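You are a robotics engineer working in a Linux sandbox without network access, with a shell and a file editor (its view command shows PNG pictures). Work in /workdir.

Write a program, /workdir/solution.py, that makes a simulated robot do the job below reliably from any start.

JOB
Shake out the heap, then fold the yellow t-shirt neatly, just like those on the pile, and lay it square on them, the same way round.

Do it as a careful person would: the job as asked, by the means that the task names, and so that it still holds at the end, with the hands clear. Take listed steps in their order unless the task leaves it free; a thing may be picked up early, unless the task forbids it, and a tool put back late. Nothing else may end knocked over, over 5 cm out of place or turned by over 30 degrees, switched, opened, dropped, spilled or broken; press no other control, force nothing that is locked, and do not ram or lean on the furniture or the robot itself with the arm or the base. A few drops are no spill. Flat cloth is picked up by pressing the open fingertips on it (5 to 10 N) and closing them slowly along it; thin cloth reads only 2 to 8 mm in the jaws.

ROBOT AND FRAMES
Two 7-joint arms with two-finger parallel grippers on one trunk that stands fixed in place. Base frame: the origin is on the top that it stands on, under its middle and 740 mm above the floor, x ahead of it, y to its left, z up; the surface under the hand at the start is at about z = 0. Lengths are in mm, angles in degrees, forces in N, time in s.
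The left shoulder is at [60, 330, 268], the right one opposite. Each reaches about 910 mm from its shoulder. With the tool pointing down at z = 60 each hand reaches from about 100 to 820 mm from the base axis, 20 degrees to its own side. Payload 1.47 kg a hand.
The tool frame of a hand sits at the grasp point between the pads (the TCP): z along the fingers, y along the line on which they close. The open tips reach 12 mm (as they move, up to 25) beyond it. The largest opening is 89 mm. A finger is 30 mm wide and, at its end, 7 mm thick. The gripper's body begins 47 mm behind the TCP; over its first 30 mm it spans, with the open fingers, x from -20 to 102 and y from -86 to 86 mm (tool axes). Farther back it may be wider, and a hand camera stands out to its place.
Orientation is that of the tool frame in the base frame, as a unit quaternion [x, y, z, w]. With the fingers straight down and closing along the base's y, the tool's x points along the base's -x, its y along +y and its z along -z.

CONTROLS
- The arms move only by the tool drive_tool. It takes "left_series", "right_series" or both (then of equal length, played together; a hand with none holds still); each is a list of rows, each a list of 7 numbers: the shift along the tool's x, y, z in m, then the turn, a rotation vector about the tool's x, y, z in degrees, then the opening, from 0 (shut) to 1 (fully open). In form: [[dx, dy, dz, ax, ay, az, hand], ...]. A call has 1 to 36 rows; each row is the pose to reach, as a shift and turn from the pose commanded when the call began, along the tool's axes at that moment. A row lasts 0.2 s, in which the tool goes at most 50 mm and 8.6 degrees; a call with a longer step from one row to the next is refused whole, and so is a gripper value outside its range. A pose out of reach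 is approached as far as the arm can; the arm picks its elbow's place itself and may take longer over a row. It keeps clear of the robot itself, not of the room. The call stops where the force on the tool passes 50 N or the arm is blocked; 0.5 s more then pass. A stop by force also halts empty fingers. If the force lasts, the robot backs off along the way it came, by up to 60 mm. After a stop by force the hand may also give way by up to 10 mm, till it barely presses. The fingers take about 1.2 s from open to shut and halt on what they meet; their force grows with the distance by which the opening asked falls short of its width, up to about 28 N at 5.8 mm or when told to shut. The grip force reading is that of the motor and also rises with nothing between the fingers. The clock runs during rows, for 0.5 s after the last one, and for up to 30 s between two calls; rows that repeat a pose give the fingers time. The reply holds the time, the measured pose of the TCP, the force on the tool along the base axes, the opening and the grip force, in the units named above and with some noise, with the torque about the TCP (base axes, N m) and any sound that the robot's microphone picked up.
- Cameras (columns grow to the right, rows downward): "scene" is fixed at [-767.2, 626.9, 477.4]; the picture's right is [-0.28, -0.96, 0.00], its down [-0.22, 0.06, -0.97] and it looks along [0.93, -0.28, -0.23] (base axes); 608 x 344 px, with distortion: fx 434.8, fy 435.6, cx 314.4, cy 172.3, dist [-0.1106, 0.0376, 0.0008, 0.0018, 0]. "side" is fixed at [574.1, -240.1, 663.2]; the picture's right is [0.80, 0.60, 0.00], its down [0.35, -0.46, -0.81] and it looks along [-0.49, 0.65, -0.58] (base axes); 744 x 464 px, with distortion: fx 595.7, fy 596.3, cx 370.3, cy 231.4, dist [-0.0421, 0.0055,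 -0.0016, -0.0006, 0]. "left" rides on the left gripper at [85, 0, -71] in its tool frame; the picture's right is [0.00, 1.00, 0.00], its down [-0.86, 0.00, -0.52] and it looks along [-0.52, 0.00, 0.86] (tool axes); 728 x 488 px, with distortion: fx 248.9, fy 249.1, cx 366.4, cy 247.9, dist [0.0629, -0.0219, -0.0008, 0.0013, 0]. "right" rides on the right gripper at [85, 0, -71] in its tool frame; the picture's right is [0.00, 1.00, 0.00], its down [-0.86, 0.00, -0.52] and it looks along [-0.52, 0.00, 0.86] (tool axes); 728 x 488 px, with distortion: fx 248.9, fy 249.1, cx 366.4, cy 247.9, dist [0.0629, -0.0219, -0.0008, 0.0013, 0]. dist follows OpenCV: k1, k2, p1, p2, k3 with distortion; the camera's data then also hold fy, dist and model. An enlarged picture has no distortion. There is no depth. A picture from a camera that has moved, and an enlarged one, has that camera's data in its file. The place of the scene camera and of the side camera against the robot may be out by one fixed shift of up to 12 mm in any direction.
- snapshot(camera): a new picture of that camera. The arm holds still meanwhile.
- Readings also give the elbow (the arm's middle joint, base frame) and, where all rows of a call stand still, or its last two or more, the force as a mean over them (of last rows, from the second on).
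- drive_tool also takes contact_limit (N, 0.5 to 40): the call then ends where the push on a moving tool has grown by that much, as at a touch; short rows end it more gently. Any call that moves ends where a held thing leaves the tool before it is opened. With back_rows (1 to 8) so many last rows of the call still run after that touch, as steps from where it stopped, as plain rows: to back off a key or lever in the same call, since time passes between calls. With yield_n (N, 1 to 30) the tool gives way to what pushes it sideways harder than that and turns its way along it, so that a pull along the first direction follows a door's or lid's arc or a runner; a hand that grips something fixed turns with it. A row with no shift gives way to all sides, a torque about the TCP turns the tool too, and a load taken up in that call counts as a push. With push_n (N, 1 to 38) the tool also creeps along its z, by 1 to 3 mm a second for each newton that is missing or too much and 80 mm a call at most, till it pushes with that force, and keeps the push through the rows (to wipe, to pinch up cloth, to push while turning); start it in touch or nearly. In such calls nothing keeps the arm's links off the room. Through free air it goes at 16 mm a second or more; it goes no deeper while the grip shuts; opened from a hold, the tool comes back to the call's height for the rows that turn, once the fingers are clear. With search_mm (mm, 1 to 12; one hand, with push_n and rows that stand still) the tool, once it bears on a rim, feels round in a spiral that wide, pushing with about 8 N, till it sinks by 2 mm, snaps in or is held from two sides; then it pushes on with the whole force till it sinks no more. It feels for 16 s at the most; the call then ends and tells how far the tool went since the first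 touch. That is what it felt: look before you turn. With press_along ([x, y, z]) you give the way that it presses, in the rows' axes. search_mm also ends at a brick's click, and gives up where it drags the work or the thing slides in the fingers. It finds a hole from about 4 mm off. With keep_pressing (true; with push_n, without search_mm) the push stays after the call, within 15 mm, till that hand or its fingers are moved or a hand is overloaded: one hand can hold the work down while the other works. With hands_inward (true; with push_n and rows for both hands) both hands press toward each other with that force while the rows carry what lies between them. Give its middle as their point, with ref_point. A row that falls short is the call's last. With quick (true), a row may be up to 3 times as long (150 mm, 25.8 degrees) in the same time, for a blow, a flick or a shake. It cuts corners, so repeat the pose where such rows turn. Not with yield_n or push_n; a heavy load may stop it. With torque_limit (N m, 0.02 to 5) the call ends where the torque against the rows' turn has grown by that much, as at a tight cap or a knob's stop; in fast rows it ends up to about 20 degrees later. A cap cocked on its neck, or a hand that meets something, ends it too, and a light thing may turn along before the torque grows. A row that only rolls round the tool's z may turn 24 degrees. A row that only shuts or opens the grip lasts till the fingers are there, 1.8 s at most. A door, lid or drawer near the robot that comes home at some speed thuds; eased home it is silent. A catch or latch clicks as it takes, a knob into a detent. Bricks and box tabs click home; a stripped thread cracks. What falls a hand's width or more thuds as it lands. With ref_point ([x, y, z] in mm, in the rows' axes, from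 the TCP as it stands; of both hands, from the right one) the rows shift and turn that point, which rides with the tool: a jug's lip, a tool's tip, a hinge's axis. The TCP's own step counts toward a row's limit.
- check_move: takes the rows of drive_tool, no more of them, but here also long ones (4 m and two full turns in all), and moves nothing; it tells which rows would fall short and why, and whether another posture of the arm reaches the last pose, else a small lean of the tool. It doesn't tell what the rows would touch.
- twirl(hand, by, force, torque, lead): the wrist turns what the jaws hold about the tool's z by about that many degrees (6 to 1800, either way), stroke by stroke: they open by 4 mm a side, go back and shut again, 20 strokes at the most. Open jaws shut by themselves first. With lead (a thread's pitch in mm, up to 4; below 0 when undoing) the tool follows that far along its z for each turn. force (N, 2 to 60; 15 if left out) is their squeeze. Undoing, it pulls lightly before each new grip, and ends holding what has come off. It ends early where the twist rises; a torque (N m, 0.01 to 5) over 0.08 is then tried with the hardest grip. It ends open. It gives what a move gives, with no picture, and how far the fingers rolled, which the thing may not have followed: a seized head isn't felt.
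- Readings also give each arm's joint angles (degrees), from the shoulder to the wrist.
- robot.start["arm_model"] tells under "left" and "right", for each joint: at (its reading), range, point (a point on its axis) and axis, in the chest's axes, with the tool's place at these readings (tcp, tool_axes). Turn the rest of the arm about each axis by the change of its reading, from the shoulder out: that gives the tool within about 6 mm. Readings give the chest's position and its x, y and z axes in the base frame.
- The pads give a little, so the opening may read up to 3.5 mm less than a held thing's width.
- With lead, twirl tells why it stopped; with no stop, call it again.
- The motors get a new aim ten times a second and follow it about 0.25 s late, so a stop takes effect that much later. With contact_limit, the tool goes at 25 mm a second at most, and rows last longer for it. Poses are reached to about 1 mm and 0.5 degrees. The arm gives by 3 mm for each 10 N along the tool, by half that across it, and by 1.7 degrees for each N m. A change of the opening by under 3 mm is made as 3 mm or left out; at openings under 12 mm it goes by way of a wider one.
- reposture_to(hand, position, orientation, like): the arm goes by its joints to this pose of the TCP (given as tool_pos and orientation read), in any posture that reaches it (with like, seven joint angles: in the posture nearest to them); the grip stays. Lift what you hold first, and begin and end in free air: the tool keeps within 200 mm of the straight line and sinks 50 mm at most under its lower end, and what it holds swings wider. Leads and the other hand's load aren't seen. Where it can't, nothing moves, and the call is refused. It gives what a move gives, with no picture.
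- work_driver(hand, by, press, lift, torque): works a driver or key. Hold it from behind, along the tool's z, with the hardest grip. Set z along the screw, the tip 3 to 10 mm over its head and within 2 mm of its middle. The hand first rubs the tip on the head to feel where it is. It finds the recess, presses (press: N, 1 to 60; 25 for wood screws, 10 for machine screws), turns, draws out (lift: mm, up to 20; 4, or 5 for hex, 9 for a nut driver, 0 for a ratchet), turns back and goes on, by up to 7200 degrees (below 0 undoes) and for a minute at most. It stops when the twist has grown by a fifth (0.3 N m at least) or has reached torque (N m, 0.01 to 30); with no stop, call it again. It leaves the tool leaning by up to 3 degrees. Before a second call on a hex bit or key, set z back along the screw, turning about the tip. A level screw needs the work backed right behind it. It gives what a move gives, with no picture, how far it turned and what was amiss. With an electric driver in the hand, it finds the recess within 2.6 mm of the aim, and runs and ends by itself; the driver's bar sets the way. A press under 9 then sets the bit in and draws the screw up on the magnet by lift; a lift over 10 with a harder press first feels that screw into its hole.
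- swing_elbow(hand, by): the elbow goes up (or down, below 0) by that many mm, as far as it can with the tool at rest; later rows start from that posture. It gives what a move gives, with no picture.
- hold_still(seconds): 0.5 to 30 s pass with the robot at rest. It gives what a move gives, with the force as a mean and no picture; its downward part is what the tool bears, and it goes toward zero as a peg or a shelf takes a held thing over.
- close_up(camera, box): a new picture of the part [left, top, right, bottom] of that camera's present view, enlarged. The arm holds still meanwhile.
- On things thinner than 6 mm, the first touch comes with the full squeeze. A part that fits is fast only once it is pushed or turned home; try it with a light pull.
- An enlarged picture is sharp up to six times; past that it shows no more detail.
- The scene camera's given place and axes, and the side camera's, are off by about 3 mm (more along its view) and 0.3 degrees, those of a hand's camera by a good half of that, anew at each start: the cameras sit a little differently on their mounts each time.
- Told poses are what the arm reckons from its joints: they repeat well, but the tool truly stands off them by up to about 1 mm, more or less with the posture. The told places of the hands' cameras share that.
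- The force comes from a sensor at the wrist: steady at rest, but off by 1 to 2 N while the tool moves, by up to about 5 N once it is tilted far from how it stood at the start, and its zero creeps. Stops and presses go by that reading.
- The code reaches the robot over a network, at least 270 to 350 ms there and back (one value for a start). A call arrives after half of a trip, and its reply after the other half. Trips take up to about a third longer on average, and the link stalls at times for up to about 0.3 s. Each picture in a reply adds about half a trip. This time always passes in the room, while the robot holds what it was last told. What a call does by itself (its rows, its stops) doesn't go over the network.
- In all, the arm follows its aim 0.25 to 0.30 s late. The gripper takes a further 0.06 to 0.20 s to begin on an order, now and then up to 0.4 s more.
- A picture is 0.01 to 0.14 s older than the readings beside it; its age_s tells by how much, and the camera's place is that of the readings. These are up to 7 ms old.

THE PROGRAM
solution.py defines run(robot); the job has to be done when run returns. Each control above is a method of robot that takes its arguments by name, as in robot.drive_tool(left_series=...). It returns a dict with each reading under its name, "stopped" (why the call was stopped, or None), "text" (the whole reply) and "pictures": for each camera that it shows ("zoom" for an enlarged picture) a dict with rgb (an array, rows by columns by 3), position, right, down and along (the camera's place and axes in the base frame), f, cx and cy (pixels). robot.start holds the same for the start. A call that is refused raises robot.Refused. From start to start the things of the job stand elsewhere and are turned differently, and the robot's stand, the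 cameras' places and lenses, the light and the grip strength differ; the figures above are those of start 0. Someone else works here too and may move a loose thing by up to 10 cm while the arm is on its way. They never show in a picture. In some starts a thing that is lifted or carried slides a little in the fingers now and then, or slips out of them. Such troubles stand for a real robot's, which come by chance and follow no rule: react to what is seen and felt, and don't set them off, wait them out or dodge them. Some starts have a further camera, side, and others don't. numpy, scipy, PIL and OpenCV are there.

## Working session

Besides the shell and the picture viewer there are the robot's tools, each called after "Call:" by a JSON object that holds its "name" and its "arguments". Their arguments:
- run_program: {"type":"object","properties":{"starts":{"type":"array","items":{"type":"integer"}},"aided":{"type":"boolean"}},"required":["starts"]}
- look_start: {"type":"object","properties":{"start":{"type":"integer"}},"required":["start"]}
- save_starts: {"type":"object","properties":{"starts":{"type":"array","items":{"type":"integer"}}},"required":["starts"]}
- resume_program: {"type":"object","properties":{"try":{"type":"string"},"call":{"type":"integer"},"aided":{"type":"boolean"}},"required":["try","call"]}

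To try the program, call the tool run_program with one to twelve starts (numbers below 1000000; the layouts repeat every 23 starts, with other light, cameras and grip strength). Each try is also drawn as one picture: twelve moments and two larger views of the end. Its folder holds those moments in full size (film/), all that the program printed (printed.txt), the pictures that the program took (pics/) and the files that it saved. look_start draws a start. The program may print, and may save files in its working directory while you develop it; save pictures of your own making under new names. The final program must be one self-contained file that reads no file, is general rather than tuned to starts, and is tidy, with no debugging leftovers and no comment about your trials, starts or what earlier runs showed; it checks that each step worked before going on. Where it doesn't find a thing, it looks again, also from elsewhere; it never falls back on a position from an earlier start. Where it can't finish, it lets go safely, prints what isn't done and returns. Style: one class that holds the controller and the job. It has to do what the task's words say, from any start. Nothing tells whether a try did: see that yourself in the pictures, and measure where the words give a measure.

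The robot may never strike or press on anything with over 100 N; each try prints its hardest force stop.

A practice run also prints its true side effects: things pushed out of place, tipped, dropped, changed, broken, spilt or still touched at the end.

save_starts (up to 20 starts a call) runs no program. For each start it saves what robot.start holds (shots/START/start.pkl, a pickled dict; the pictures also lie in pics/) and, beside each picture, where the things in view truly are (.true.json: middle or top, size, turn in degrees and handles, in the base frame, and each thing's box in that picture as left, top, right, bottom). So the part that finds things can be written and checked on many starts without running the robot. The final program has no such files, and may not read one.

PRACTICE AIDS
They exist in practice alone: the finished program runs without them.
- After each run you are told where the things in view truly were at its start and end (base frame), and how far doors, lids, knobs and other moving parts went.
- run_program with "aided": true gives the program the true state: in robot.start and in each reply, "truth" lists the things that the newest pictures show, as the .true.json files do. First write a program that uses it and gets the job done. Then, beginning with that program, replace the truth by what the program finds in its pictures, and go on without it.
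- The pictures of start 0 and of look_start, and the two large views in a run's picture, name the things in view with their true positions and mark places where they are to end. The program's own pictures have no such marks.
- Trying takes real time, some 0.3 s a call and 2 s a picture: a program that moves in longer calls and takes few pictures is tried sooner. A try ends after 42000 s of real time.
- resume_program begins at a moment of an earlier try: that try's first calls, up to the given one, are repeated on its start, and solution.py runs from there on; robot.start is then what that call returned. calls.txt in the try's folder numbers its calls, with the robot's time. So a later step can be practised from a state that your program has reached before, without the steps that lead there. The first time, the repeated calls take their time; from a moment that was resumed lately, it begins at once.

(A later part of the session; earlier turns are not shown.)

```bash
cd /workdir && wc -l src/core.py && sed -n 1,420p src/core.py
```

```text
1240 src/core.py
"""Shake out a t-shirt, fold it like those on the pile and lay it on them.

Lengths are in mm, angles in degrees. A frame is (x, y, heading) on the table, with u along
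the heading and v to its left. A box is (frame, half sizes, height). A hand is placed by its
fingertips, by the heading of its camera's side and by its lean: the way and the angle by
which the fingers tip from straight down.
"""
import contextlib
import itertools
from types import SimpleNamespace

import cv2
import numpy as np
from scipy.ndimage import binary_dilation, gaussian_filter1d, map_coordinates
from scipy.signal import find_peaks
from scipy.spatial.transform import Rotation

LEFT, RIGHT = HANDS = "left", "right"
SIDE = {LEFT: 1, RIGHT: -1}
OTHER = {LEFT: RIGHT, RIGHT: LEFT}

# The robot.
SHOULDER = {hand: np.array([60.0, 330.0 * SIDE[hand], 268.0]) for hand in HANDS}
UPPER_ARM, FOREARM, WRIST_OFFSET, WRIST_TO_TIP, TCP_TO_TIP = 298.0, 351.0, 76.0, 270.0, 23.0
FULL_OPENING = 89.0
EMPTY_OPENING = 0.8
PINCH_OPENING = 42.0
FINGER_ROOM = 42.0
PARK = {LEFT: (340, 370, 330), RIGHT: (350, -300, 300)}
# Spheres that cover a hand: x, y, z from the fingertips, radius, and y per mm of opening.
HAND_SPHERES = np.array([
    (0, 5, -18, 16, 0.5), (0, -5, -18, 16, -0.5), (0, 24, -70, 20, 0.5), (0, -24, -70, 20, -0.5),
    (84, 0, -88, 28, 0), (-52, 0, -122, 28, 0), (-52, 0, -150, 28, 0), (0, 0, -100, 40, 0),
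    (0, 0, -145, 42, 0), (0, 0, -190, 50, 0), (0, 0, -235, 55, 0), (0, 0, -280, 55, 0)])
FINGERS, HAND_PARTS = 2, len(HAND_SPHERES)
RADII = np.r_[HAND_SPHERES[:, 3], 60, 55, 55, 70, 115, 115, 60, 60, 65, 65, 65]
ELBOW = HAND_PARTS + 5
ARM_MARGINS = np.where(np.arange(len(RADII)) < HAND_PARTS, 12, 28)
LEANS = np.array([lean for lean in itertools.product(range(-65, 66, 5), repeat=2)
                  if np.hypot(*lean) <= 66], float)

# A t-shirt, roughly; the folds go by what is measured.
SHIRT_LENGTH, HEM_WIDTH, HEM_TO_PRINT = 415.0, 315.0, 290.0
# How far the hem is drawn along while the collar end is lifted for the last fold.
HEM_DRAG = 152.0

# Top views have one pixel to the mm: column and row are x and y from this corner.
MAP_CORNER, MAP_SIZE = np.array([0, -400]), (820, 1250)


def heading(angle):
    return np.array([np.cos(np.radians(angle)), np.sin(np.radians(angle))])


def bearing(vector):
    return float(np.degrees(np.arctan2(vector[1], vector[0])))


def wrap(angle):
    return (angle + 180) % 360 - 180


def length(vectors):
    return np.linalg.norm(vectors, axis=-1)


def to_base(frame, points):
    return frame[:2] + np.asarray(points) @ [heading(frame[2]), heading(frame[2] + 90)]


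def to_frame(frame, points):
    return (np.asarray(points) - frame[:2]) @ np.c_[heading(frame[2]), heading(frame[2] + 90)]


def spot(frame, u, v, z):
    return np.append(to_base(frame, (u, v)), z)


def box_gap(box, points):
    """Distance of 3D points from a box that stands on the table; below zero inside it."""
    frame, half, height = box
    beyond = np.concatenate([np.abs(to_frame(frame, points[..., :2])) - half,
                             points[..., 2:] - height], axis=-1)
    return length(np.maximum(beyond, 0)) + np.minimum(beyond.max(axis=-1), 0)


def tool_rotation(lean, camera):
    tipping = np.asarray(lean, float) @ [[0, -1, 0], [1, 0, 0]]
    upright = Rotation.from_euler("xz", [180, camera], degrees=True)
    return Rotation.from_rotvec(tipping, degrees=True) * upright


class ShirtFolder:
    class Setback(Exception):
        """A step did not come out as it should."""

    def __init__(self, robot):
        self.robot = robot
        self.state = robot.start
        self.opening = {hand: self.width(hand) for hand in HANDS}
        self.aim = {hand: (np.zeros(2), 0.0) for hand in HANDS}
        self.held = set()
        self.table_end = np.array([np.inf, np.inf])
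        self.obstacles = []
        self.pile = self.pile_print = self.site = None
        self.shirt = self.outline = self.shade = self.shirt_print = self.prints = None
        self.last_held, self.missed = [], []
        self.on_pile = False

    # ---------------------------------------------------------------- arm model

    def width(self, hand):
        return self.state[hand + "_gripper_width"]

    def pose(self, hand):
        rotation = Rotation.from_quat(self.state[hand + "_orientation"])
        return self.state[hand + "_tool_pos"] + rotation.apply([0, 0, TCP_TO_TIP]), rotation

    def tip(self, hand):
        return self.pose(hand)[0]

    def lean(self, hand):
        along = self.pose(hand)[1].apply([0, 0, 1])
        return bearing((-along[2], length(along[:2]))) * heading(bearing(along))

    def spheres(self, hand, tip, rotation, opening=None):
        """Centres of the spheres round hand and arm (elbow up), and the wrist's distance."""
        axes = rotation.as_matrix().reshape(-1, 3, 3)
        opening = self.opening[hand] if opening is None else opening
        local = HAND_SPHERES[:, :3] + np.outer(HAND_SPHERES[:, 4] * opening, [0, 1, 0])
        parts = np.reshape(tip, (-1, 1, 3)) + np.einsum("nij,kj->nki", axes, local)
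        along = axes[:, :, 2]
        flange = tip - WRIST_TO_TIP * along - SHOULDER[hand]
        radial = flange * [1, 1, 0] / length(flange[:, :2])[:, None]
        outward = radial - along * (radial * along).sum(axis=1, keepdims=True)
        wrist = flange - WRIST_OFFSET * outward / length(outward)[:, None]
        reach = length(wrist)[:, None]
        upward = (wrist * radial).sum(axis=1, keepdims=True) * [0, 0, 1] - wrist[:, 2:] * radial
        share = np.clip((UPPER_ARM**2 - FOREARM**2 + reach**2) / (2 * reach), -UPPER_ARM, UPPER_ARM)
        elbow = (share * wrist + np.sqrt(UPPER_ARM**2 - share**2) * upward) / reach
        arm = [wrist + part * (elbow - wrist) for part in (0, 0.25, 0.5, 0.75, 1)]
        # The arm picks its elbow's place itself, farthest out when the fingers tip inward.
        inward = -SIDE[hand] * np.cross(radial, along)[:, 2]
        stray = 12 + length(elbow[:, :2]) / 4 + 250 * np.maximum(inward - 0.4, 0)
        arm += [elbow + np.outer(stray, [0, SIDE[hand], 0])]
        arm += [elbow * part for part in (0.67, 0.33, 0)]
        arm += [np.broadcast_to([0, 0, drop], elbow.shape) for drop in (-100, -200)]
        return np.concatenate([parts, SHOULDER[hand] + np.stack(arm, axis=1)], axis=1), reach[:, 0]

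    def room_gaps(self, centres):
        """How far each sphere is from the walls, the table and the things on it."""
        gaps = (self.table_end + (4, 0) - centres[..., :2]).min(axis=-1)
        gaps[:, FINGERS:] = np.minimum(gaps[:, FINGERS:], centres[:, FINGERS:, 2])
        for box in self.obstacles:
            gaps = np.minimum(gaps, box_gap(box, centres) - 5)
        if self.pile is not None:
            gaps[:, FINGERS:] = np.minimum(gaps, box_gap(self.pile, centres))[:, FINGERS:]
        gaps[:, :FINGERS] += 6
        return gaps - RADII

    def lack(self, hand, tips, rotations, other, opening=None, spare=0):
        """By how much poses miss their reach and their distance from the room and the robot."""
        centres, reach = self.spheres(hand, tips, rotations, opening)
        own = length(centres[:, FINGERS:HAND_PARTS, None] - centres[:, None, -4:])
        own = (own - RADII[-4:]).min(axis=2) - RADII[FINGERS:HAND_PARTS]
        lack = np.maximum(spare + 8 - self.room_gaps(centres), 0).sum(axis=1)
        lack += np.maximum(spare + 10 - own, 0).sum(axis=1) / 2
        lack += 2 * np.maximum(reach - 628, 0) + np.maximum(185 - reach, 0)
        if other is not None:
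            other = self.spheres(OTHER[hand], *other, opening)[0][0]
            apart = length(centres[:, :-4, None] - other) - RADII - RADII[:-4, None] - spare
            lack += (np.maximum(ARM_MARGINS, ARM_MARGINS[:-4, None]) - apart).max(axis=(1, 2)).clip(0)
        return lack

    def choose_lean(self, hand, goal, other=None, level=False):
        """The lean nearest to the goal's that is in reach and clear of all, and its cost."""
        tip, wish, camera = goal
        leans = wish + LEANS
        lack = self.lack(hand, tip, tool_rotation(leans, camera), other, PINCH_OPENING if level else None)
        cost = length(LEANS) + 3 * lack + 5 * np.maximum(length(leans) - 70, 0)
        if level:
            cost += 2 * np.abs(LEANS @ heading(camera + 90))
        best = cost.argmin()
        return leans[best], cost[best]

    def plan(self, goals, level=False):
        """Poses for goals {hand: (tip, wished lean, camera)} that suit each other."""
        poses = {hand: self.pose(hand) for hand in HANDS if hand not in goals}
        for hand in list(goals) if len(goals) == 1 else (LEFT, RIGHT, LEFT):
            lean, _ = self.choose_lean(hand, goals[hand], poses.get(OTHER[hand]), level)
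            poses[hand] = goals[hand][0], tool_rotation(lean, goals[hand][2])
        return {hand: poses[hand] for hand in goals}

    @staticmethod
    def posture(hand, tip, rotation):
        """Joint angles that reach a pose with the elbow up and the arm in one plane."""
        along = rotation.apply([0, 0, 1])
        flange = tip - WRIST_TO_TIP * along - SHOULDER[hand]
        way = bearing(flange)
        pitch = bearing((-along[2], along[:2] @ heading(way)))
        wrist = (length(flange[:2]), flange[2]) - WRIST_OFFSET * heading(pitch)
        bend = (wrist @ wrist - UPPER_ARM**2 - FOREARM**2) / (2 * UPPER_ARM * FOREARM)
        bend = np.degrees(np.arccos(np.clip(bend, -1, 1)))
        shoulder = bearing(wrist[::-1]) - bearing((UPPER_ARM, 0) + FOREARM * heading(bend)) - 10
        elbow = bend + 23
        roll = bearing((tool_rotation(pitch * heading(way), way).inv() * rotation).apply([1, 0, 0]))
        side = SIDE[hand]
        angles = -side * way, shoulder, 0, elbow, 0, 180 - pitch - shoulder - elbow, -side * roll
        return [float(angle) for angle in angles]

    # ---------------------------------------------------------------- moving

    def call(self, control, **arguments):
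        try:
            reply = getattr(self.robot, control)(**arguments)
        except self.robot.Refused as refusal:
            raise self.Setback(f"{control} was refused: {refusal}") from None
        if "left_tool_pos" in reply:
            self.state = reply
        for hand in sorted(self.held):
            if self.width(hand) < EMPTY_OPENING:
                raise self.Setback(f"the cloth slipped from the {hand} hand")
        return reply

    def glide(self, stops, pace=45.0, **options):
        """Go straight through stops {hand: (tip, rotation, opening)}; True if a touch ended it."""
        poses = {hand: self.pose(hand) for hand in stops[0]}
        rows = []
        for stop in stops:
            turns = {hand: (poses[hand][1].inv() * stop[hand][1]).as_rotvec() for hand in stop}
            count = max(max(length(stop[hand][0] - poses[hand][0]) / pace,
                            np.degrees(length(turns[hand])) / 8) for hand in stop)
            for part in np.linspace(0, 1, max(int(np.ceil(count)), 1) + 1)[1:]:
                rows.append({hand: (tip + part * (stop[hand][0] - tip),
                                    rotation * Rotation.from_rotvec(part * turns[hand]),
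                                    stop[hand][2]) for hand, (tip, rotation) in poses.items()})
            poses = {hand: stop[hand][:2] for hand in stop}
        self.guard(rows)
        for first in range(0, len(rows), 36):
            part = rows[first:first + 36]
            series = {hand + "_series": self.series(hand, part) for hand in poses}
            self.opening.update({hand: part[-1][hand][2] for hand in poses})
            stopped = self.call("drive_tool", **series, **options)["stopped"]
            if stopped and "contact_limit" in options:
                return True
            if stopped:
                raise self.Setback(stopped)
            for hand in poses:
                if "push_n" not in options and length(self.tip(hand) - part[-1][hand][0]) > 15:
                    raise self.Setback(f"the {hand} hand fell short")
        return False

    def series(self, hand, rows):
        start = np.array(self.state[hand + "_tool_pos"])
        back = self.pose(hand)[1].inv()
        return [[*(back.apply(tip - rotation.apply([0, 0, TCP_TO_TIP]) - start) / 1000).tolist(),
                 *(back * rotation).as_rotvec(degrees=True).tolist(),
                 float(np.clip(opening / FULL_OPENING, 0, 1))]
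                for tip, rotation, opening in (row[hand] for row in rows)]

    def guard(self, rows):
        """Refuse rows that would take a hand into the other, a wall, the table or a thing on it."""
        parts = {}
        for hand in HANDS:
            tips, rotations = zip(self.pose(hand), *(row[hand][:2] for row in rows if hand in row))
            centres, _ = self.spheres(hand, np.array(tips), Rotation.concatenate(rotations))
            gaps = self.room_gaps(centres)
            gaps = np.minimum(gaps[:, :HAND_PARTS].min(axis=1), gaps[:, ELBOW] + 30)
            if gaps.min() < min(gaps[0] - 2, -1):
                raise self.Setback(f"no room for the {hand} arm")
            parts[hand] = centres[:, :HAND_PARTS]
        gaps = length(parts[LEFT][:, :, None] - parts[RIGHT][:, None]) - RADII[:HAND_PARTS]
        gaps = (gaps.min(axis=2) - RADII[:HAND_PARTS]).min(axis=1)
        if gaps.min() < min(gaps[0] - 2, -5):
            raise self.Setback("the hands would meet")

    def goal(self, hand, tip, lean=(0, 0), camera=None):
        camera = self.aim[hand][1] if camera is None else camera
        return np.array(tip, float), np.array(lean, float), float(camera)

    def move(self, *stops, pace=45.0, **options):
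        """Go through stops {hand: (tip[, lean[, camera]])}, leaning the hands as they need."""
        last = {hand: (self.tip(hand), self.lean(hand), self.aim[hand][1]) for hand in stops[0]}
        poses = []
        for stop in stops:
            goals = {hand: self.goal(hand, *stop[hand]) for hand in stop}
            count = max(length(np.atleast_1d(b - a)) / step for hand in stop
                        for a, b, step in zip(last[hand], goals[hand], (110, 12, 45)))
            for part in np.linspace(0, 1, max(int(np.ceil(count)), 1) + 1)[1:]:
                between = {hand: [a + part * (b - a) for a, b in zip(last[hand], goals[hand])]
                           for hand in stop}
                poses.append({hand: (*pose, self.opening[hand])
                              for hand, pose in self.plan(between).items()})
            self.aim.update({hand: goal[1:] for hand, goal in goals.items()})
            last = goals
        return self.glide(poses, pace, **options)

    def nudge(self, *shifts, opening=None, pace=45.0, **options):
        """Go through shifts {hand: vector} from where the hands are, without turning them."""
        stops = [{hand: (self.tip(hand) + vector, self.pose(hand)[1],
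                         self.opening[hand] if opening is None else opening)
                  for hand, vector in shift.items()} for shift in shifts]
        return self.glide(stops, pace, **options)

    def travel(self, goals):
        """Take empty hands through free air to goals, which also straightens their arms."""
        for hand, (tip, rotation) in self.plan(goals).items():
            now, turned = self.pose(hand)
            if length(tip - now) < 3 and (turned.inv() * rotation).magnitude() < 0.03:
                continue
            self.call("reposture_to", hand=hand, orientation=rotation.as_quat().tolist(),
                      position=(tip - rotation.apply([0, 0, TCP_TO_TIP])).tolist(),
                      like=self.posture(hand, tip, rotation))
            self.aim[hand] = goals[hand][1:]
            if length(self.tip(hand) - tip) > 15:
                raise self.Setback(f"the {hand} hand fell short")

    def park(self, hand):
        self.travel({hand: self.goal(hand, PARK[hand], camera=0)})

    @staticmethod
    def out_front(hand, point, height):
        """A place at that height, as far ahead of the point as keeps the elbow from swinging wide."""
        x, y = point[:2] - SHOULDER[hand][:2]
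        return np.append(SHOULDER[hand][:2] + (max(x, np.sqrt(max(280**2 - y**2, 0))), y), height)

    def free_air(self, points, height):
        """Places near points {hand: point} where the hands can turn as they like."""
        shift = np.minimum(self.table_end - (190, 160) - np.max([*points.values()], axis=0)[:2], 0)
        return {hand: self.out_front(hand, point[:2] + shift, height) for hand, point in points.items()}

    def back_off(self, hand):
        """Shift a hand a little toward where it has the most room."""
        tip, rotation = self.pose(hand)
        shifts = np.array(list(itertools.product((0, 50, -50), (0, 50, -50), (50, 0))))
        lack = self.lack(hand, tip + shifts, Rotation.concatenate([rotation] * len(shifts)),
                         self.pose(OTHER[hand]), spare=40)
        self.nudge({hand: shifts[lack.argmin()]}, contact_limit=15)

    # ---------------------------------------------------------------- handling cloth

    def beside_things(self, point):
        """The point, moved if need be so that open fingers fit beside what stands on the table."""
        for frame, half, height in self.obstacles + [self.pile]:
            place = to_frame(frame, point[:2])
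            away = place - np.clip(place, -half, half)
            if height > point[2] + 20 and 0 < length(away) < FINGER_ROOM:
                point = spot(frame, *(place + away * (FINGER_ROOM / length(away) - 1)), point[2])
        return point

    def choose_grips(self, wishes):
        """Goals for wishes {hand: (point, camera headings[, lean])} that leave the hands at ease."""
        grips, other = {}, None
        for hand in sorted(wishes, reverse=True):
            point, cameras, lean = (*wishes[hand], (0, 0))[:3]
            outward = bearing(point[:2] - SHOULDER[hand][:2])
            goals = [self.goal(hand, self.beside_things(point), lean, camera) for camera in cameras
                     if abs(camera - outward) < 160]
            if not goals:
                raise self.Setback(f"the {hand} hand cannot turn that far")
            leans, costs = zip(*(self.choose_lean(hand, goal, other, level=True) for goal in goals))
            best = np.argmin([cost + abs(goal[2] - cameras[0]) / 8 for cost, goal in zip(costs, goals)])
            grips[hand], other = goals[best], (point, tool_rotation(leans[best], goals[best][2]))
        return {hand: grips[hand] for hand in wishes}

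    def resting(self, goals, opening):
        """A stop at goals for which the lowest corner of the open fingertips is at their height."""
        self.opening.update({hand: opening for hand in goals})
        return {hand: (tip + (0, 0, np.abs(rotation.as_matrix()[2, :2]) @ (12, opening / 2 + 5)),
                       rotation, opening)
                for hand, (tip, rotation) in self.plan(goals, level=True).items()}

    @staticmethod
    def raised(stop, height):
        return {hand: (tip + (0, 0, height), *rest) for hand, (tip, *rest) in stop.items()}

    def approach(self, goals, opening):
        """Bring empty hands to a place above their goals."""
        starts = self.free_air({hand: goal[0] for hand, goal in goals.items()}, 190)
        self.travel({hand: (starts[hand], *goal[1:]) for hand, goal in goals.items()})
        self.opening.update({hand: opening for hand in goals})
        self.move({hand: (goal[0] + (0, 0, 95), *goal[1:]) for hand, goal in goals.items()})

    def pinch(self, grips, opening=40.0, slide=None, heaped=False):
        """Press the open fingertips on the cloth at grips {hand: goal} and close them on it."""
        hands = [hand for hand in HANDS if hand in grips]
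        self.missed += [grips[hand][0][:2] for hand in hands]
        self.approach({hand: grips[hand] for hand in hands}, opening)
        for _ in range(3):
            stop = self.raised(self.resting({hand: grips[hand] for hand in hands}, opening), 7)
            if self.glide([stop], pace=30, contact_limit=6) and not heaped:
                if any(self.tip(hand)[2] > stop[hand][0][2] + 18 for hand in hands):
                    raise self.Setback("a hand met something on its way down")
            shut = [{}, {}]
            for hand in hands:
                closing = heading(grips[hand][2] + 90)
                shift = closing * (closing @ slide[hand] if slide else 0)
                shut[0][hand] = *self.pose(hand), opening
                shut[1][hand] = self.tip(hand) + np.append(shift, 0), self.pose(hand)[1], 0
            self.glide(shut, push_n=8)
            self.held.update(hand for hand in hands if self.width(hand) >= EMPTY_OPENING)
            hands = [hand for hand in hands if hand not in self.held]
            if not hands:
                self.missed.clear()
                return
            opening += 10
            self.nudge({hand: (0, 0, 20) for hand in hands})
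            self.nudge({hand: (0, 0, 0) for hand in hands}, opening=opening)
        raise self.Setback("the fingers closed on nothing")

    def pat(self, frame, points, height=0.0):
        """Press lumps flat with the left fingertips at points (u, v), as deep as felt at the first."""
        goals = [{LEFT: self.goal(LEFT, spot(frame, u, v, height), camera=frame[2])} for u, v in points]
        self.approach(goals[0], 30)
        stops = [self.resting(goal, 30) for goal in goals]
        self.glide([self.raised(stops[0], 30)])
        self.glide(stops[:1], contact_limit=7)
        self.nudge({LEFT: (0, 0, 0)}, {LEFT: (0, 0, 0)}, push_n=7)
        floor = self.tip(LEFT)[2] - stops[0][LEFT][0][2]
        self.note("floor", z=floor)
```

```bash
cd /workdir && sed -n 420,840p src/core.py
```

```text
        self.note("floor", z=floor)
        self.glide([self.raised(stop, floor + up) for stop in stops for up in (36, 0, 0, 36, 36)][3:])
        self.rise([LEFT])

    def release(self, ways=None, opening=22.0):
        """Let the cloth go, slip the fingers off it along ways {hand: 2D} and rise."""
        hands = sorted(self.held)
        self.held.clear()
        ways = {hand: np.append(ways[hand] if ways else (0, 0), 0) for hand in hands}
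        self.nudge({hand: (0, 0, 0) for hand in hands}, opening=opening)
        self.move(*({hand: (self.tip(hand) + off * ways[hand] + (0, 0, up), self.aim[hand][0])
                     for hand in hands} for off, up in ((18, 14), (22, 45))), pace=20)
        self.rise(hands)

    def lifted(self, height):
        return {hand: (self.out_front(hand, self.tip(hand), max(self.tip(hand)[2], height)),)
                for hand in sorted(self.held)}

    def rise(self, hands):
        """Take empty hands up and away from the walls, the right one first."""
        self.move({hand: (self.out_front(hand, self.tip(hand), min(self.tip(hand)[2] + 70, 500)),
                          self.lean(hand) / 2) for hand in hands})
        for hand in sorted(hands, reverse=True):
            self.opening[hand] = FULL_OPENING
            self.move({hand: (self.free_air({hand: self.tip(hand)}, max(self.tip(hand)[2], 190))[hand],)})
            if hand == RIGHT:
                self.park(RIGHT)

    def shake(self):
        beats = [{hand: (0, 0, z) for hand in sorted(self.held)} for z in (-70, -70, 0, 0) * 2]
        self.nudge(*beats, pace=140, quick=True)

    def stretch(self, most):
        """Draw the hands apart until the cloth is taut or spans the most; return its span."""
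        across = self.tip(LEFT) - self.tip(RIGHT)
        span = length(across)
        if span > most - 8:
            return span
        shift = {hand: SIDE[hand] * across / span * (most - span) / 2 for hand in HANDS}
        taut = self.nudge(shift, pace=3, contact_limit=2.5)
        return length(self.tip(LEFT) - self.tip(RIGHT)) - 10 * taut

    def set_down(self):
        """Draw what is still held out over the site and take both hands away."""
        self.held = {hand for hand in self.held if self.width(hand) >= EMPTY_OPENING}
        carrier = min(self.held, default=None)
        idle = [hand for hand in HANDS if hand != carrier]
        self.held -= set(idle)
        self.nudge({hand: (0, 0, 0) for hand in idle}, opening=30)
        if carrier == RIGHT:
            self.move(self.lifted(150), {RIGHT: (spot(self.site, 60, -180, 480), (0, 0), self.site[2])})
        self.rise(idle)
        if carrier:
            self.park(idle[0])
            aside = -70 * (carrier == RIGHT)
            self.move(self.lifted(150), {carrier: (spot(self.site, 10, aside - 110, 500), (0, 0), self.site[2])})
            self.move({carrier: (spot(self.site, 90, aside - 50, 380),)},
                      {carrier: (spot(self.site, 370, aside + 10, 20),)})
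            self.last_held = [(self.tip(carrier)[:2], 0.4)]
            self.release({carrier: heading(self.site[2])})

    def recover(self, setback):
        """Lay the shirt down and free the hands, backing off from whatever is in their way."""
        print(f"Setback: {setback}.")
        for hand in (RIGHT, LEFT) * 4:
            try:
                return self.set_down()
            except self.Setback as further:
                print(f"Setback: {further}.")
            with contextlib.suppress(self.Setback):
                self.back_off(hand)
        raise self.Setback("the hands could not be freed")

    # ---------------------------------------------------------------- seeing

    def photograph(self, x, y, box=(126, 4, 606, 330)):
        """A picture taken by the left hand from above (x, y)."""
        self.park(RIGHT)
        self.travel({LEFT: self.goal(LEFT, (x - 62, y, 380), (12, 0), 0)})
        if self.width(LEFT) < FULL_OPENING - 5:
            self.nudge({LEFT: (0, 0, 0)}, opening=FULL_OPENING)
        return self.balance(self.call("close_up", camera=LEFT, box=list(box))["pictures"]["zoom"])

    @staticmethod
    def balance(picture):
        rgb = cv2.GaussianBlur(picture["rgb"].astype(np.float32), (0, 0), 0.8) + 1
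        plain = rgb[rgb[..., 2] > 0.7 * rgb[..., 1]]
        picture["balanced"] = rgb / np.median(plain, axis=0)
        return picture

    @staticmethod
    def top_view(picture, height):
        """Colours (the table's being 1) on the level plane at that height; 0 where unseen."""
        lens = [[picture["f"], 0, picture["cx"]], [0, picture["f"], picture["cy"]], [0, 0, 1]]
        axes = np.array([picture["right"], picture["down"], picture["along"]])
        plane = np.c_[np.eye(3)[:, :2], np.append(MAP_CORNER, height) - picture["position"]]
        return cv2.warpPerspective(picture["balanced"], lens @ axes @ plane, MAP_SIZE,
                                   flags=cv2.INTER_LINEAR | cv2.WARP_INVERSE_MAP)

    @staticmethod
    def blobs(mask, least, neck=3):
        """Outlines of the patches of at least that area, parted at narrow necks; largest first."""
        kernel = cv2.getStructuringElement(cv2.MORPH_ELLIPSE, (neck, neck))
        mask = cv2.morphologyEx(mask.astype(np.uint8), cv2.MORPH_OPEN, kernel)
        contours, _ = cv2.findContours(mask, cv2.RETR_EXTERNAL, cv2.CHAIN_APPROX_NONE)
        return [contour[:, 0] + MAP_CORNER.astype(np.int32)
                for contour in sorted(contours, key=cv2.contourArea, reverse=True)
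                if cv2.contourArea(contour) >= least]

    @staticmethod
    def trace(outline):
        """An outline smoothed, anticlockwise and in steps of 1 mm."""
        points = gaussian_filter1d(outline[::-1].astype(float), 1.5, axis=0, mode="wrap")
        way = np.cumsum(length(points - np.roll(points, 1, axis=0)))
        return np.column_stack([np.interp(np.arange(way[-1]), way, values, period=way[-1])
                                for values in points.T])

    @staticmethod
    def sample(image, points):
        return map_coordinates(image, np.moveaxis(points - MAP_CORNER, -1, 0)[::-1], order=1)

    @staticmethod
    def paint(*outlines):
        mask = np.zeros(MAP_SIZE[::-1], np.uint8)
        for outline in outlines:
            cv2.fillPoly(mask, [np.round(outline - MAP_CORNER).astype(np.int32)], 1)
        return mask > 0

    @staticmethod
    def pixels(mask):
        return np.argwhere(mask)[:, ::-1] + MAP_CORNER

    def cloth_mask(self, view):
        red, green, blue = np.moveaxis(view, -1, 0)
        yellow = (blue < 0.52 * green) & (red < 1.75 * green) & (green > 0.08)
        return self.paint(*self.blobs(yellow, 300))

    def find_prints(self, view):
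        """Frames of the house prints in a view, each heading from walls to roof."""
        red, green, _ = np.moveaxis(view, -1, 0)
        cloth = self.cloth_mask(view)
        roofs, walls = ([self.pixels(self.paint(cv2.convexHull(blob)[:, 0])).mean(axis=0)
                         for blob in self.blobs(cloth & ink, 500)]
                        for ink in (red < green, red > 1.56 * green))
        return [np.append((roof + wall) / 2, bearing(roof - wall))
                for roof in roofs for wall in walls if length(roof - wall) < 60]

    def print_near(self, picture, height, point, radius):
        near = [mark for mark in self.find_prints(self.top_view(picture, height))
                if length(mark[:2] - point[:2]) < radius]
        return min(near, key=lambda mark: length(mark[:2] - point[:2]), default=None)

    @staticmethod
    def edge(points, stations, side):
        """The second coordinate of an outline's edge on one side, at values of the first."""
        return side * np.array([(side * points[np.abs(points[:, 0] - station) < 1.5, 1])
                                .max(initial=-1e3) for station in stations])

    @staticmethod
    def rectangle(outline, way):
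        """Frame and half sizes of the tightest rectangle, heading as near as it can that way."""
        angle = cv2.minAreaRect(outline.astype(np.float32))[2]
        frame = np.array([0, 0, way + (angle - way + 45) % 90 - 45])
        points = to_frame(frame, outline)
        low, high = points.min(axis=0), points.max(axis=0)
        return np.append(to_base(frame, (low + high) / 2), frame[2]), (high - low) / 2

    def find_table_end(self, view):
        """The far and the left end of the table, from the dark gap before each wall."""
        hidden = binary_dilation(self.cloth_mask(view) | (view[..., 1] == 0), iterations=7)
        grey = view.mean(axis=2) * ~hidden
        x0, y0 = -MAP_CORNER
        ends = []
        for lines, nearest in ((grey[y0 + 150:y0 + 480, x0 + 600:].T, 600),
                               (grey[y0 + 460:, x0 + 350:x0 + 650], 460)):
            seen = np.flatnonzero((lines > 0).mean(axis=1) > 0.2)
            profile = np.array([np.median(line[line > 0]) for line in lines[seen]])
            troughs, shape = find_peaks(-profile, prominence=0.1, width=1, rel_height=0.2)
            if not len(troughs):
                raise self.Setback("the table's edges were not found")
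            ends.append(nearest + seen[round((shape["left_ips"][0] + shape["right_ips"][0]) / 2)])
        return np.array(ends, float)

    def find_obstacles(self, view):
        """Boxes round the dark things, taken as tall, and the coloured ones, taken as flat."""
        red, green, blue = np.moveaxis(view, -1, 0)
        x, y = self.table_end - 15
        table = self.paint(np.array([(230, -400), (x, -400), (x, y), (230, y)]))
        table &= (green > 0) & ~self.cloth_mask(view)
        dark = self.blobs(table & (view.mean(axis=2) < 0.57), 2500, neck=7)
        shadow = (4, 11)
        boxes = [self.rectangle(blob, 0) for blob in dark]
        tall = [(frame, half - shadow, 78) for frame, half in boxes if half.min() > 42]
        labels = [(frame - (28, 0, 0), np.maximum(half - (0, 22), 1), height)
                  for frame, half, height in tall]
        flat = [(*self.rectangle(blob, 0), 8)
                for blob in self.blobs(table & (blue < 0.7 * red), 8000, neck=21)]
        return tall + labels + flat

    def find_pile(self):
        """Look from place to place for the neat rectangle of cloth with a print on it."""
        far, left = self.table_end
        for x, y in ((380, left - 330), (480, left - 250), (380, left - 550), (480, left - 450)):
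            picture = self.photograph(x, y)
            view = self.top_view(picture, 40)
            for blob in self.blobs(self.cloth_mask(view), 20000, neck=41):
                for mark in self.find_prints(view):
                    frame, half = self.rectangle(blob, mark[2])
                    neat = cv2.contourArea(blob) > 0.82 * 4 * half.prod() and half.max() < 160
                    if neat and length(to_frame(frame, mark[:2])) < 60:
                        return frame
        raise self.Setback("the pile was not found")

    def photograph_pile(self, frame):
        return self.photograph(max(frame[0] + 60, 300), min(frame[1] - 20, self.table_end[1] - 170))

    def measure_pile(self):
        """Height from the parallax of the print between two views, outline from above."""
        frame = self.find_pile()
        pictures = self.photograph(max(frame[0] + 60, 340), frame[1] - 250), self.photograph_pile(frame)
        marks = [self.print_near(picture, 40, frame, 130) for picture in pictures]
        if any(mark is None for mark in marks):
            raise self.Setback("the print on the pile was not found")
        slopes = [(mark[:2] - picture["position"][:2]) / (40 - picture["position"][2])
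                  for mark, picture in zip(marks, pictures)]
        closing, miss = slopes[0] - slopes[1], marks[1][:2] - marks[0][:2]
        height = 40 + closing @ miss / (closing @ closing)
        mark = self.print_near(pictures[1], height, frame, 130)
        if mark is None or not 5 < height < 150 or length(miss - (height - 40) * closing) > 6:
            raise self.Setback("the two views of the pile disagree")
        blob = min(self.blobs(self.cloth_mask(self.top_view(pictures[1], height)), 20000, neck=15),
                   key=lambda blob: length(blob.mean(axis=0) - mark[:2]))
        frame, half = self.rectangle(blob, mark[2])
        if half.max() > 160:
            raise self.Setback("the pile's outline is not clear")
        self.pile, self.pile_print = (frame, half, height), mark

    def follow_pile(self, picture, least):
        """Move the pile's box with its print if that has moved by more than the least."""
        frame, half, height = self.pile
        mark = self.print_near(picture, height, self.pile_print, 125)
        if mark is None or length(mark[:2] - self.pile_print[:2]) < least:
            return
        centre = to_base(mark, to_frame(self.pile_print, frame[:2]))
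        frame = np.append(centre, frame[2] + wrap(mark[2] - self.pile_print[2]))
        self.pile, self.pile_print = (frame, half, height), mark
        self.site = self.choose_site()

    def choose_site(self):
        """The frame, from collar to hem, in which the spread shirt has the most room."""
        half = HEM_WIDTH / 2
        body = [(u, side * (half - (SHIRT_LENGTH - u) / 20))
                for u in np.linspace(40, SHIRT_LENGTH, 14) for side in np.linspace(-1, 1, 7)]
        sleeves = [(u, side * 195) for u in (70, 110, 150) for side in (-1, 1)]
        marks = body + sleeves + [(-15, 134), (75, 150)]
        origins = np.array(list(itertools.product(range(180, 271, 10), range(-50, 351, 5))))
        best = -np.inf, None
        for angle in range(-10, 36, 2):
            points = origins[:, None] + to_base(np.array([0, 0, angle]), marks)
            cloth, hanger, sleeve = points[:, :-2], points[:, -2], points[:, -1]
            low = np.concatenate([cloth, np.zeros_like(cloth[..., :1])], axis=-1)
            gaps = np.min([box_gap((frame, half, 1e3), low) + 20 * (height < 20)
                           for frame, half, height in self.obstacles + [self.pile]], axis=0)
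            gaps = np.minimum(gaps, (self.table_end - (35, 60) - cloth).min(axis=-1))
            gap = gaps.min(axis=1)
            score = np.minimum(gap, 10) + np.minimum(gap, 30) / 4 - abs(angle - 9) / 2
            score -= np.maximum(140 - length(hanger - SHOULDER[LEFT][:2]), 0) / 2
            score -= np.maximum(length(sleeve - SHOULDER[RIGHT][:2]) - 700, 0) / 8
            score -= np.abs(origins[:, 0] - 220) / 20
            if score.max() > best[0]:
                best = score.max(), np.append(origins[score.argmax()], angle)
        return best[1].astype(float)

    def survey(self):
        """Find the walls, what stands on the table, the pile and a site to work on."""
        self.park(RIGHT)
        tip, rotation = self.pose(LEFT)
        if tip[1] > 300 and rotation.apply([1, 0, 0])[0] < 0:
            self.glide([{LEFT: (np.array([400.0, 260, 370]), tool_rotation((0, 0), 135), FULL_OPENING)}])
        for x, y in ((520, 250), (550, 320), (480, 180)):
            try:
                view = self.top_view(self.photograph(x, y, box=(40, 0, 690, 290)), 0)
                self.table_end = self.find_table_end(view)
                self.obstacles = self.find_obstacles(view)
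                self.measure_pile()
                self.site = self.choose_site()
                return
            except self.Setback as setback:
                failure = setback
        raise failure

    def find_shirt(self, picture, height):
        """Take the largest patch of cloth beside the pile as the shirt; False if there is none."""
        frame, half, top = self.pile
        corners = to_base(frame, (half + 6) * [(1, 1), (1, -1), (-1, -1), (-1, 1)])
        eye = np.array(picture["position"])
        hidden = np.concatenate([eye[:2] + (corners - eye[:2]) * (eye[2] - height) / (eye[2] - z)
                                 for z in (0, top)])
        view = self.top_view(picture, height)
        cloth = self.cloth_mask(view) & ~self.paint(cv2.convexHull(hidden.astype(np.float32))[:, 0])
        patches = self.blobs(cloth, 9000, neck=5)
        if patches:
            self.outline, self.shirt = self.trace(patches[0]), self.paint(patches[0])
            red, green, _ = np.moveaxis(view, -1, 0)
            self.shade = np.log(red + green + 0.01)
            self.shirt_print = (self.shirt & (red < 0.95 * green)).sum() > 300
            self.prints = self.find_prints(view * self.shirt[..., None])
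        return bool(patches)

    def look(self, height=4.0):
        """Update the shirt's mask, outline and print from above the site."""
        x, y = self.table_end[0] - 235, to_base(self.site, (260, 0))[1]
        for place in ((x, y), (x - 100, y), (x, y - 200), (x, self.table_end[1] - 170)):
            picture = self.photograph(*place)
            self.follow_pile(picture, least=12)
            if self.find_shirt(picture, height):
                middle = (self.outline[:, 1].min() + self.outline[:, 1].max()) / 2
                if abs(middle - place[1]) > 85:
                    picture = self.photograph(place[0], min(middle, self.table_end[1] - 170))
                    self.find_shirt(picture, height)
                return picture
        raise self.Setback("the shirt was not found")

    def find_stitching(self):
        """For each point of the outline, how dark a thin line runs a hem's depth inside it."""
        along = np.roll(self.outline, -10, axis=0) - np.roll(self.outline, 10, axis=0)
        along /= length(along)[:, None]
        axes = np.stack([along, along[:, ::-1] * (-1, 1)], axis=1)
        steps, depths = np.meshgrid(np.arange(-12, 13, 2), np.arange(7, 25))
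        darkness = []
        for slant in np.linspace(-0.16, 0.16, 5):
            patch = np.einsum("dsi,nij->ndsj", np.dstack([steps, depths + slant * steps]), axes)
            shade = self.sample(self.shade, self.outline[:, None, None] + patch)
            outer, line, inner = shade[:, :-8], shade[:, 4:-4], shade[:, 8:]
            darkness.append(np.quantile((outer + inner) / 2 - line, 0.25, axis=2)
                            - np.abs((outer - inner).mean(axis=2)) / 2)
        return np.max(darkness, axis=(0, 2))

    def find_corners(self, stitching):
        """The outline's tips, each with its chance of being a bare corner of hem or sleeve."""
        count = len(self.outline)
        ahead, behind = (np.roll(self.outline, step, axis=0) - self.outline for step in (-22, 22))
        turn = np.degrees(np.angle(-(ahead @ (1, 1j)) / (behind @ (1, 1j))))
        peaks = find_peaks(np.tile(turn, 3), height=42, distance=25)[0] - count
        detail = cv2.GaussianBlur(self.shade, (0, 0), 1) - cv2.GaussianBlur(self.shade, (0, 0), 2.5)
        corners = []
        for index in peaks[(peaks >= 0) & (peaks < count)]:
            point = self.outline[index]
            edges = [(index + way * np.arange(6, 36)) % count for way in (1, -1)]
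            hemmed, plain = sorted(edges, key=lambda edge: -stitching[edge[10:20]].max())
            ways = np.array([self.outline[edge[-1]] - point for edge in (hemmed, plain)])
            ways /= length(ways)[:, None]
            bent = sum(np.sqrt(np.linalg.eigvalsh(np.cov(self.outline[edge].T))[0] + 1e-9)
                       for edge in edges)
            field = np.array(list(itertools.product(range(8, 44, 2), range(20, 48, 2))))
            rough = self.sample(detail, point + field @ ways).std()
            chance = (np.interp(stitching[hemmed[10:20]].max(), (0.02, 0.07, 0.17, 0.25), (0, 1, 1, 0.3))
                      * np.interp(np.degrees(np.arccos(ways[0] @ ways[1])), (45, 78, 108, 150), (0, 1, 1, 0))
                      * np.interp(bent, (0.8, 3), (1, 0.2)) * np.interp(rough, (0.015, 0.04), (1, 0.3)))
            grip = np.append(point + 24 * heading(bearing(ways.sum(axis=0))), 0)
            corners.append(SimpleNamespace(index=index, point=point, grip=grip, chance=chance, held=False))
        corners = [corner for corner in corners
                   if all(length(corner.grip[:2] - point) > 12 for point in self.missed)]
        for point, chance in self.last_held:
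            near = [corner for corner in corners if length(corner.grip[:2] - point) < 60]
            for corner in near:
                corner.held = True
            if near:
                corner = max(near, key=lambda corner: corner.chance + turn[corner.index] / 180)
                corner.chance = max(corner.chance, chance)
        return corners

    def hem_odds(self, stitching, first, second):
        """Log odds that the outline from one corner on to another is the hem; whether it is face up."""
        count = len(self.outline)
        run = (first.index + np.arange((second.index - first.index) % count)) % count
        span = length(second.point - first.point)
        if not 215 < span < 350 or len(run) > 1.3 * span:
            return -np.inf, False
        frame = np.append((first.point + second.point) / 2, bearing(second.point - first.point) + 90)
        points = to_frame(frame, self.outline)
        odds = (8 * (stitching[run] > 0.04).mean() - np.abs(points[run, 0]).max() / 6.5
                - abs(span - HEM_WIDTH) / 45 - 3)
        for corner, way in ((first, -1), (second, 1)):
            u, v = points[(corner.index + way * np.arange(10, 200)) % count].T
            odds += 3 * (np.abs(span / 2 + way * v - u / 20) < 8 + u / 5).mean()
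        face_up = False
        for mark in self.prints:
            along = heading(mark[2] - frame[2])[0]
            in_place = length(to_frame(frame, mark[:2]) - (HEM_TO_PRINT, 0)) < 60
            odds += 2.5 * (along > 0.9 and in_place) - 3 * (abs(along) < 0.7)
            face_up = along > 0.7
        return odds, face_up

    def measure_flat(self):
        """Frame (collar to hem), length and flaw of the shirt as spread on the site; 1 is a fault."""
        points = to_frame(self.site, self.outline)
        stations = points[:, 0].max() - np.arange(40, 191, 10)
        sides = np.array([self.edge(points, stations, side) for side in (1, -1)])
        axis = np.polyfit(stations, sides.mean(axis=0), 1)
        hull = cv2.convexHull(points.astype(np.float32))[:, 0]
        collar = min(zip(hull, np.roll(hull, 1, axis=0)),
                     key=lambda ends: length(np.mean(ends, axis=0) - (points[:, 0].min(), axis[1]))
                     - min(length(ends[0] - ends[1]), 100))
        neck = np.mean(collar, axis=0)
        waist = np.array([stations[4], np.polyval(axis, stations[4])])
        frame = np.append(to_base(self.site, neck), self.site[2] + bearing(waist - neck))
        points = to_frame(frame, self.outline)
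        size = np.median(self.edge(points[:, ::-1], range(-120, 121, 20), 1))
        shoulders = np.array([self.edge(points[:, ::-1], side * np.arange(60, 116, 5), -1)
                              for side in (1, -1)])
        sleeves = points[points[:, 0] < 200, 1]
        flaws = dict(
            size=abs(size - SHIRT_LENGTH) / 25,
            hem=abs(HEM_WIDTH - 5 - (sides[0] - sides[1])[:3].mean()) / 25,
            sides=max(np.abs(side - np.polyval(np.polyfit(stations, side, 1), stations)).max()
                      for side in sides) / 11,
            neck=abs(neck[1] - np.polyval(axis, neck[0])) / 28,
            collar=abs(length(collar[0] - collar[1]) - 102) / 35,
            skew=np.abs(shoulders[0] - shoulders[1]).mean() / 15,
            slope=(shoulders.max() - 25) / 22,
```

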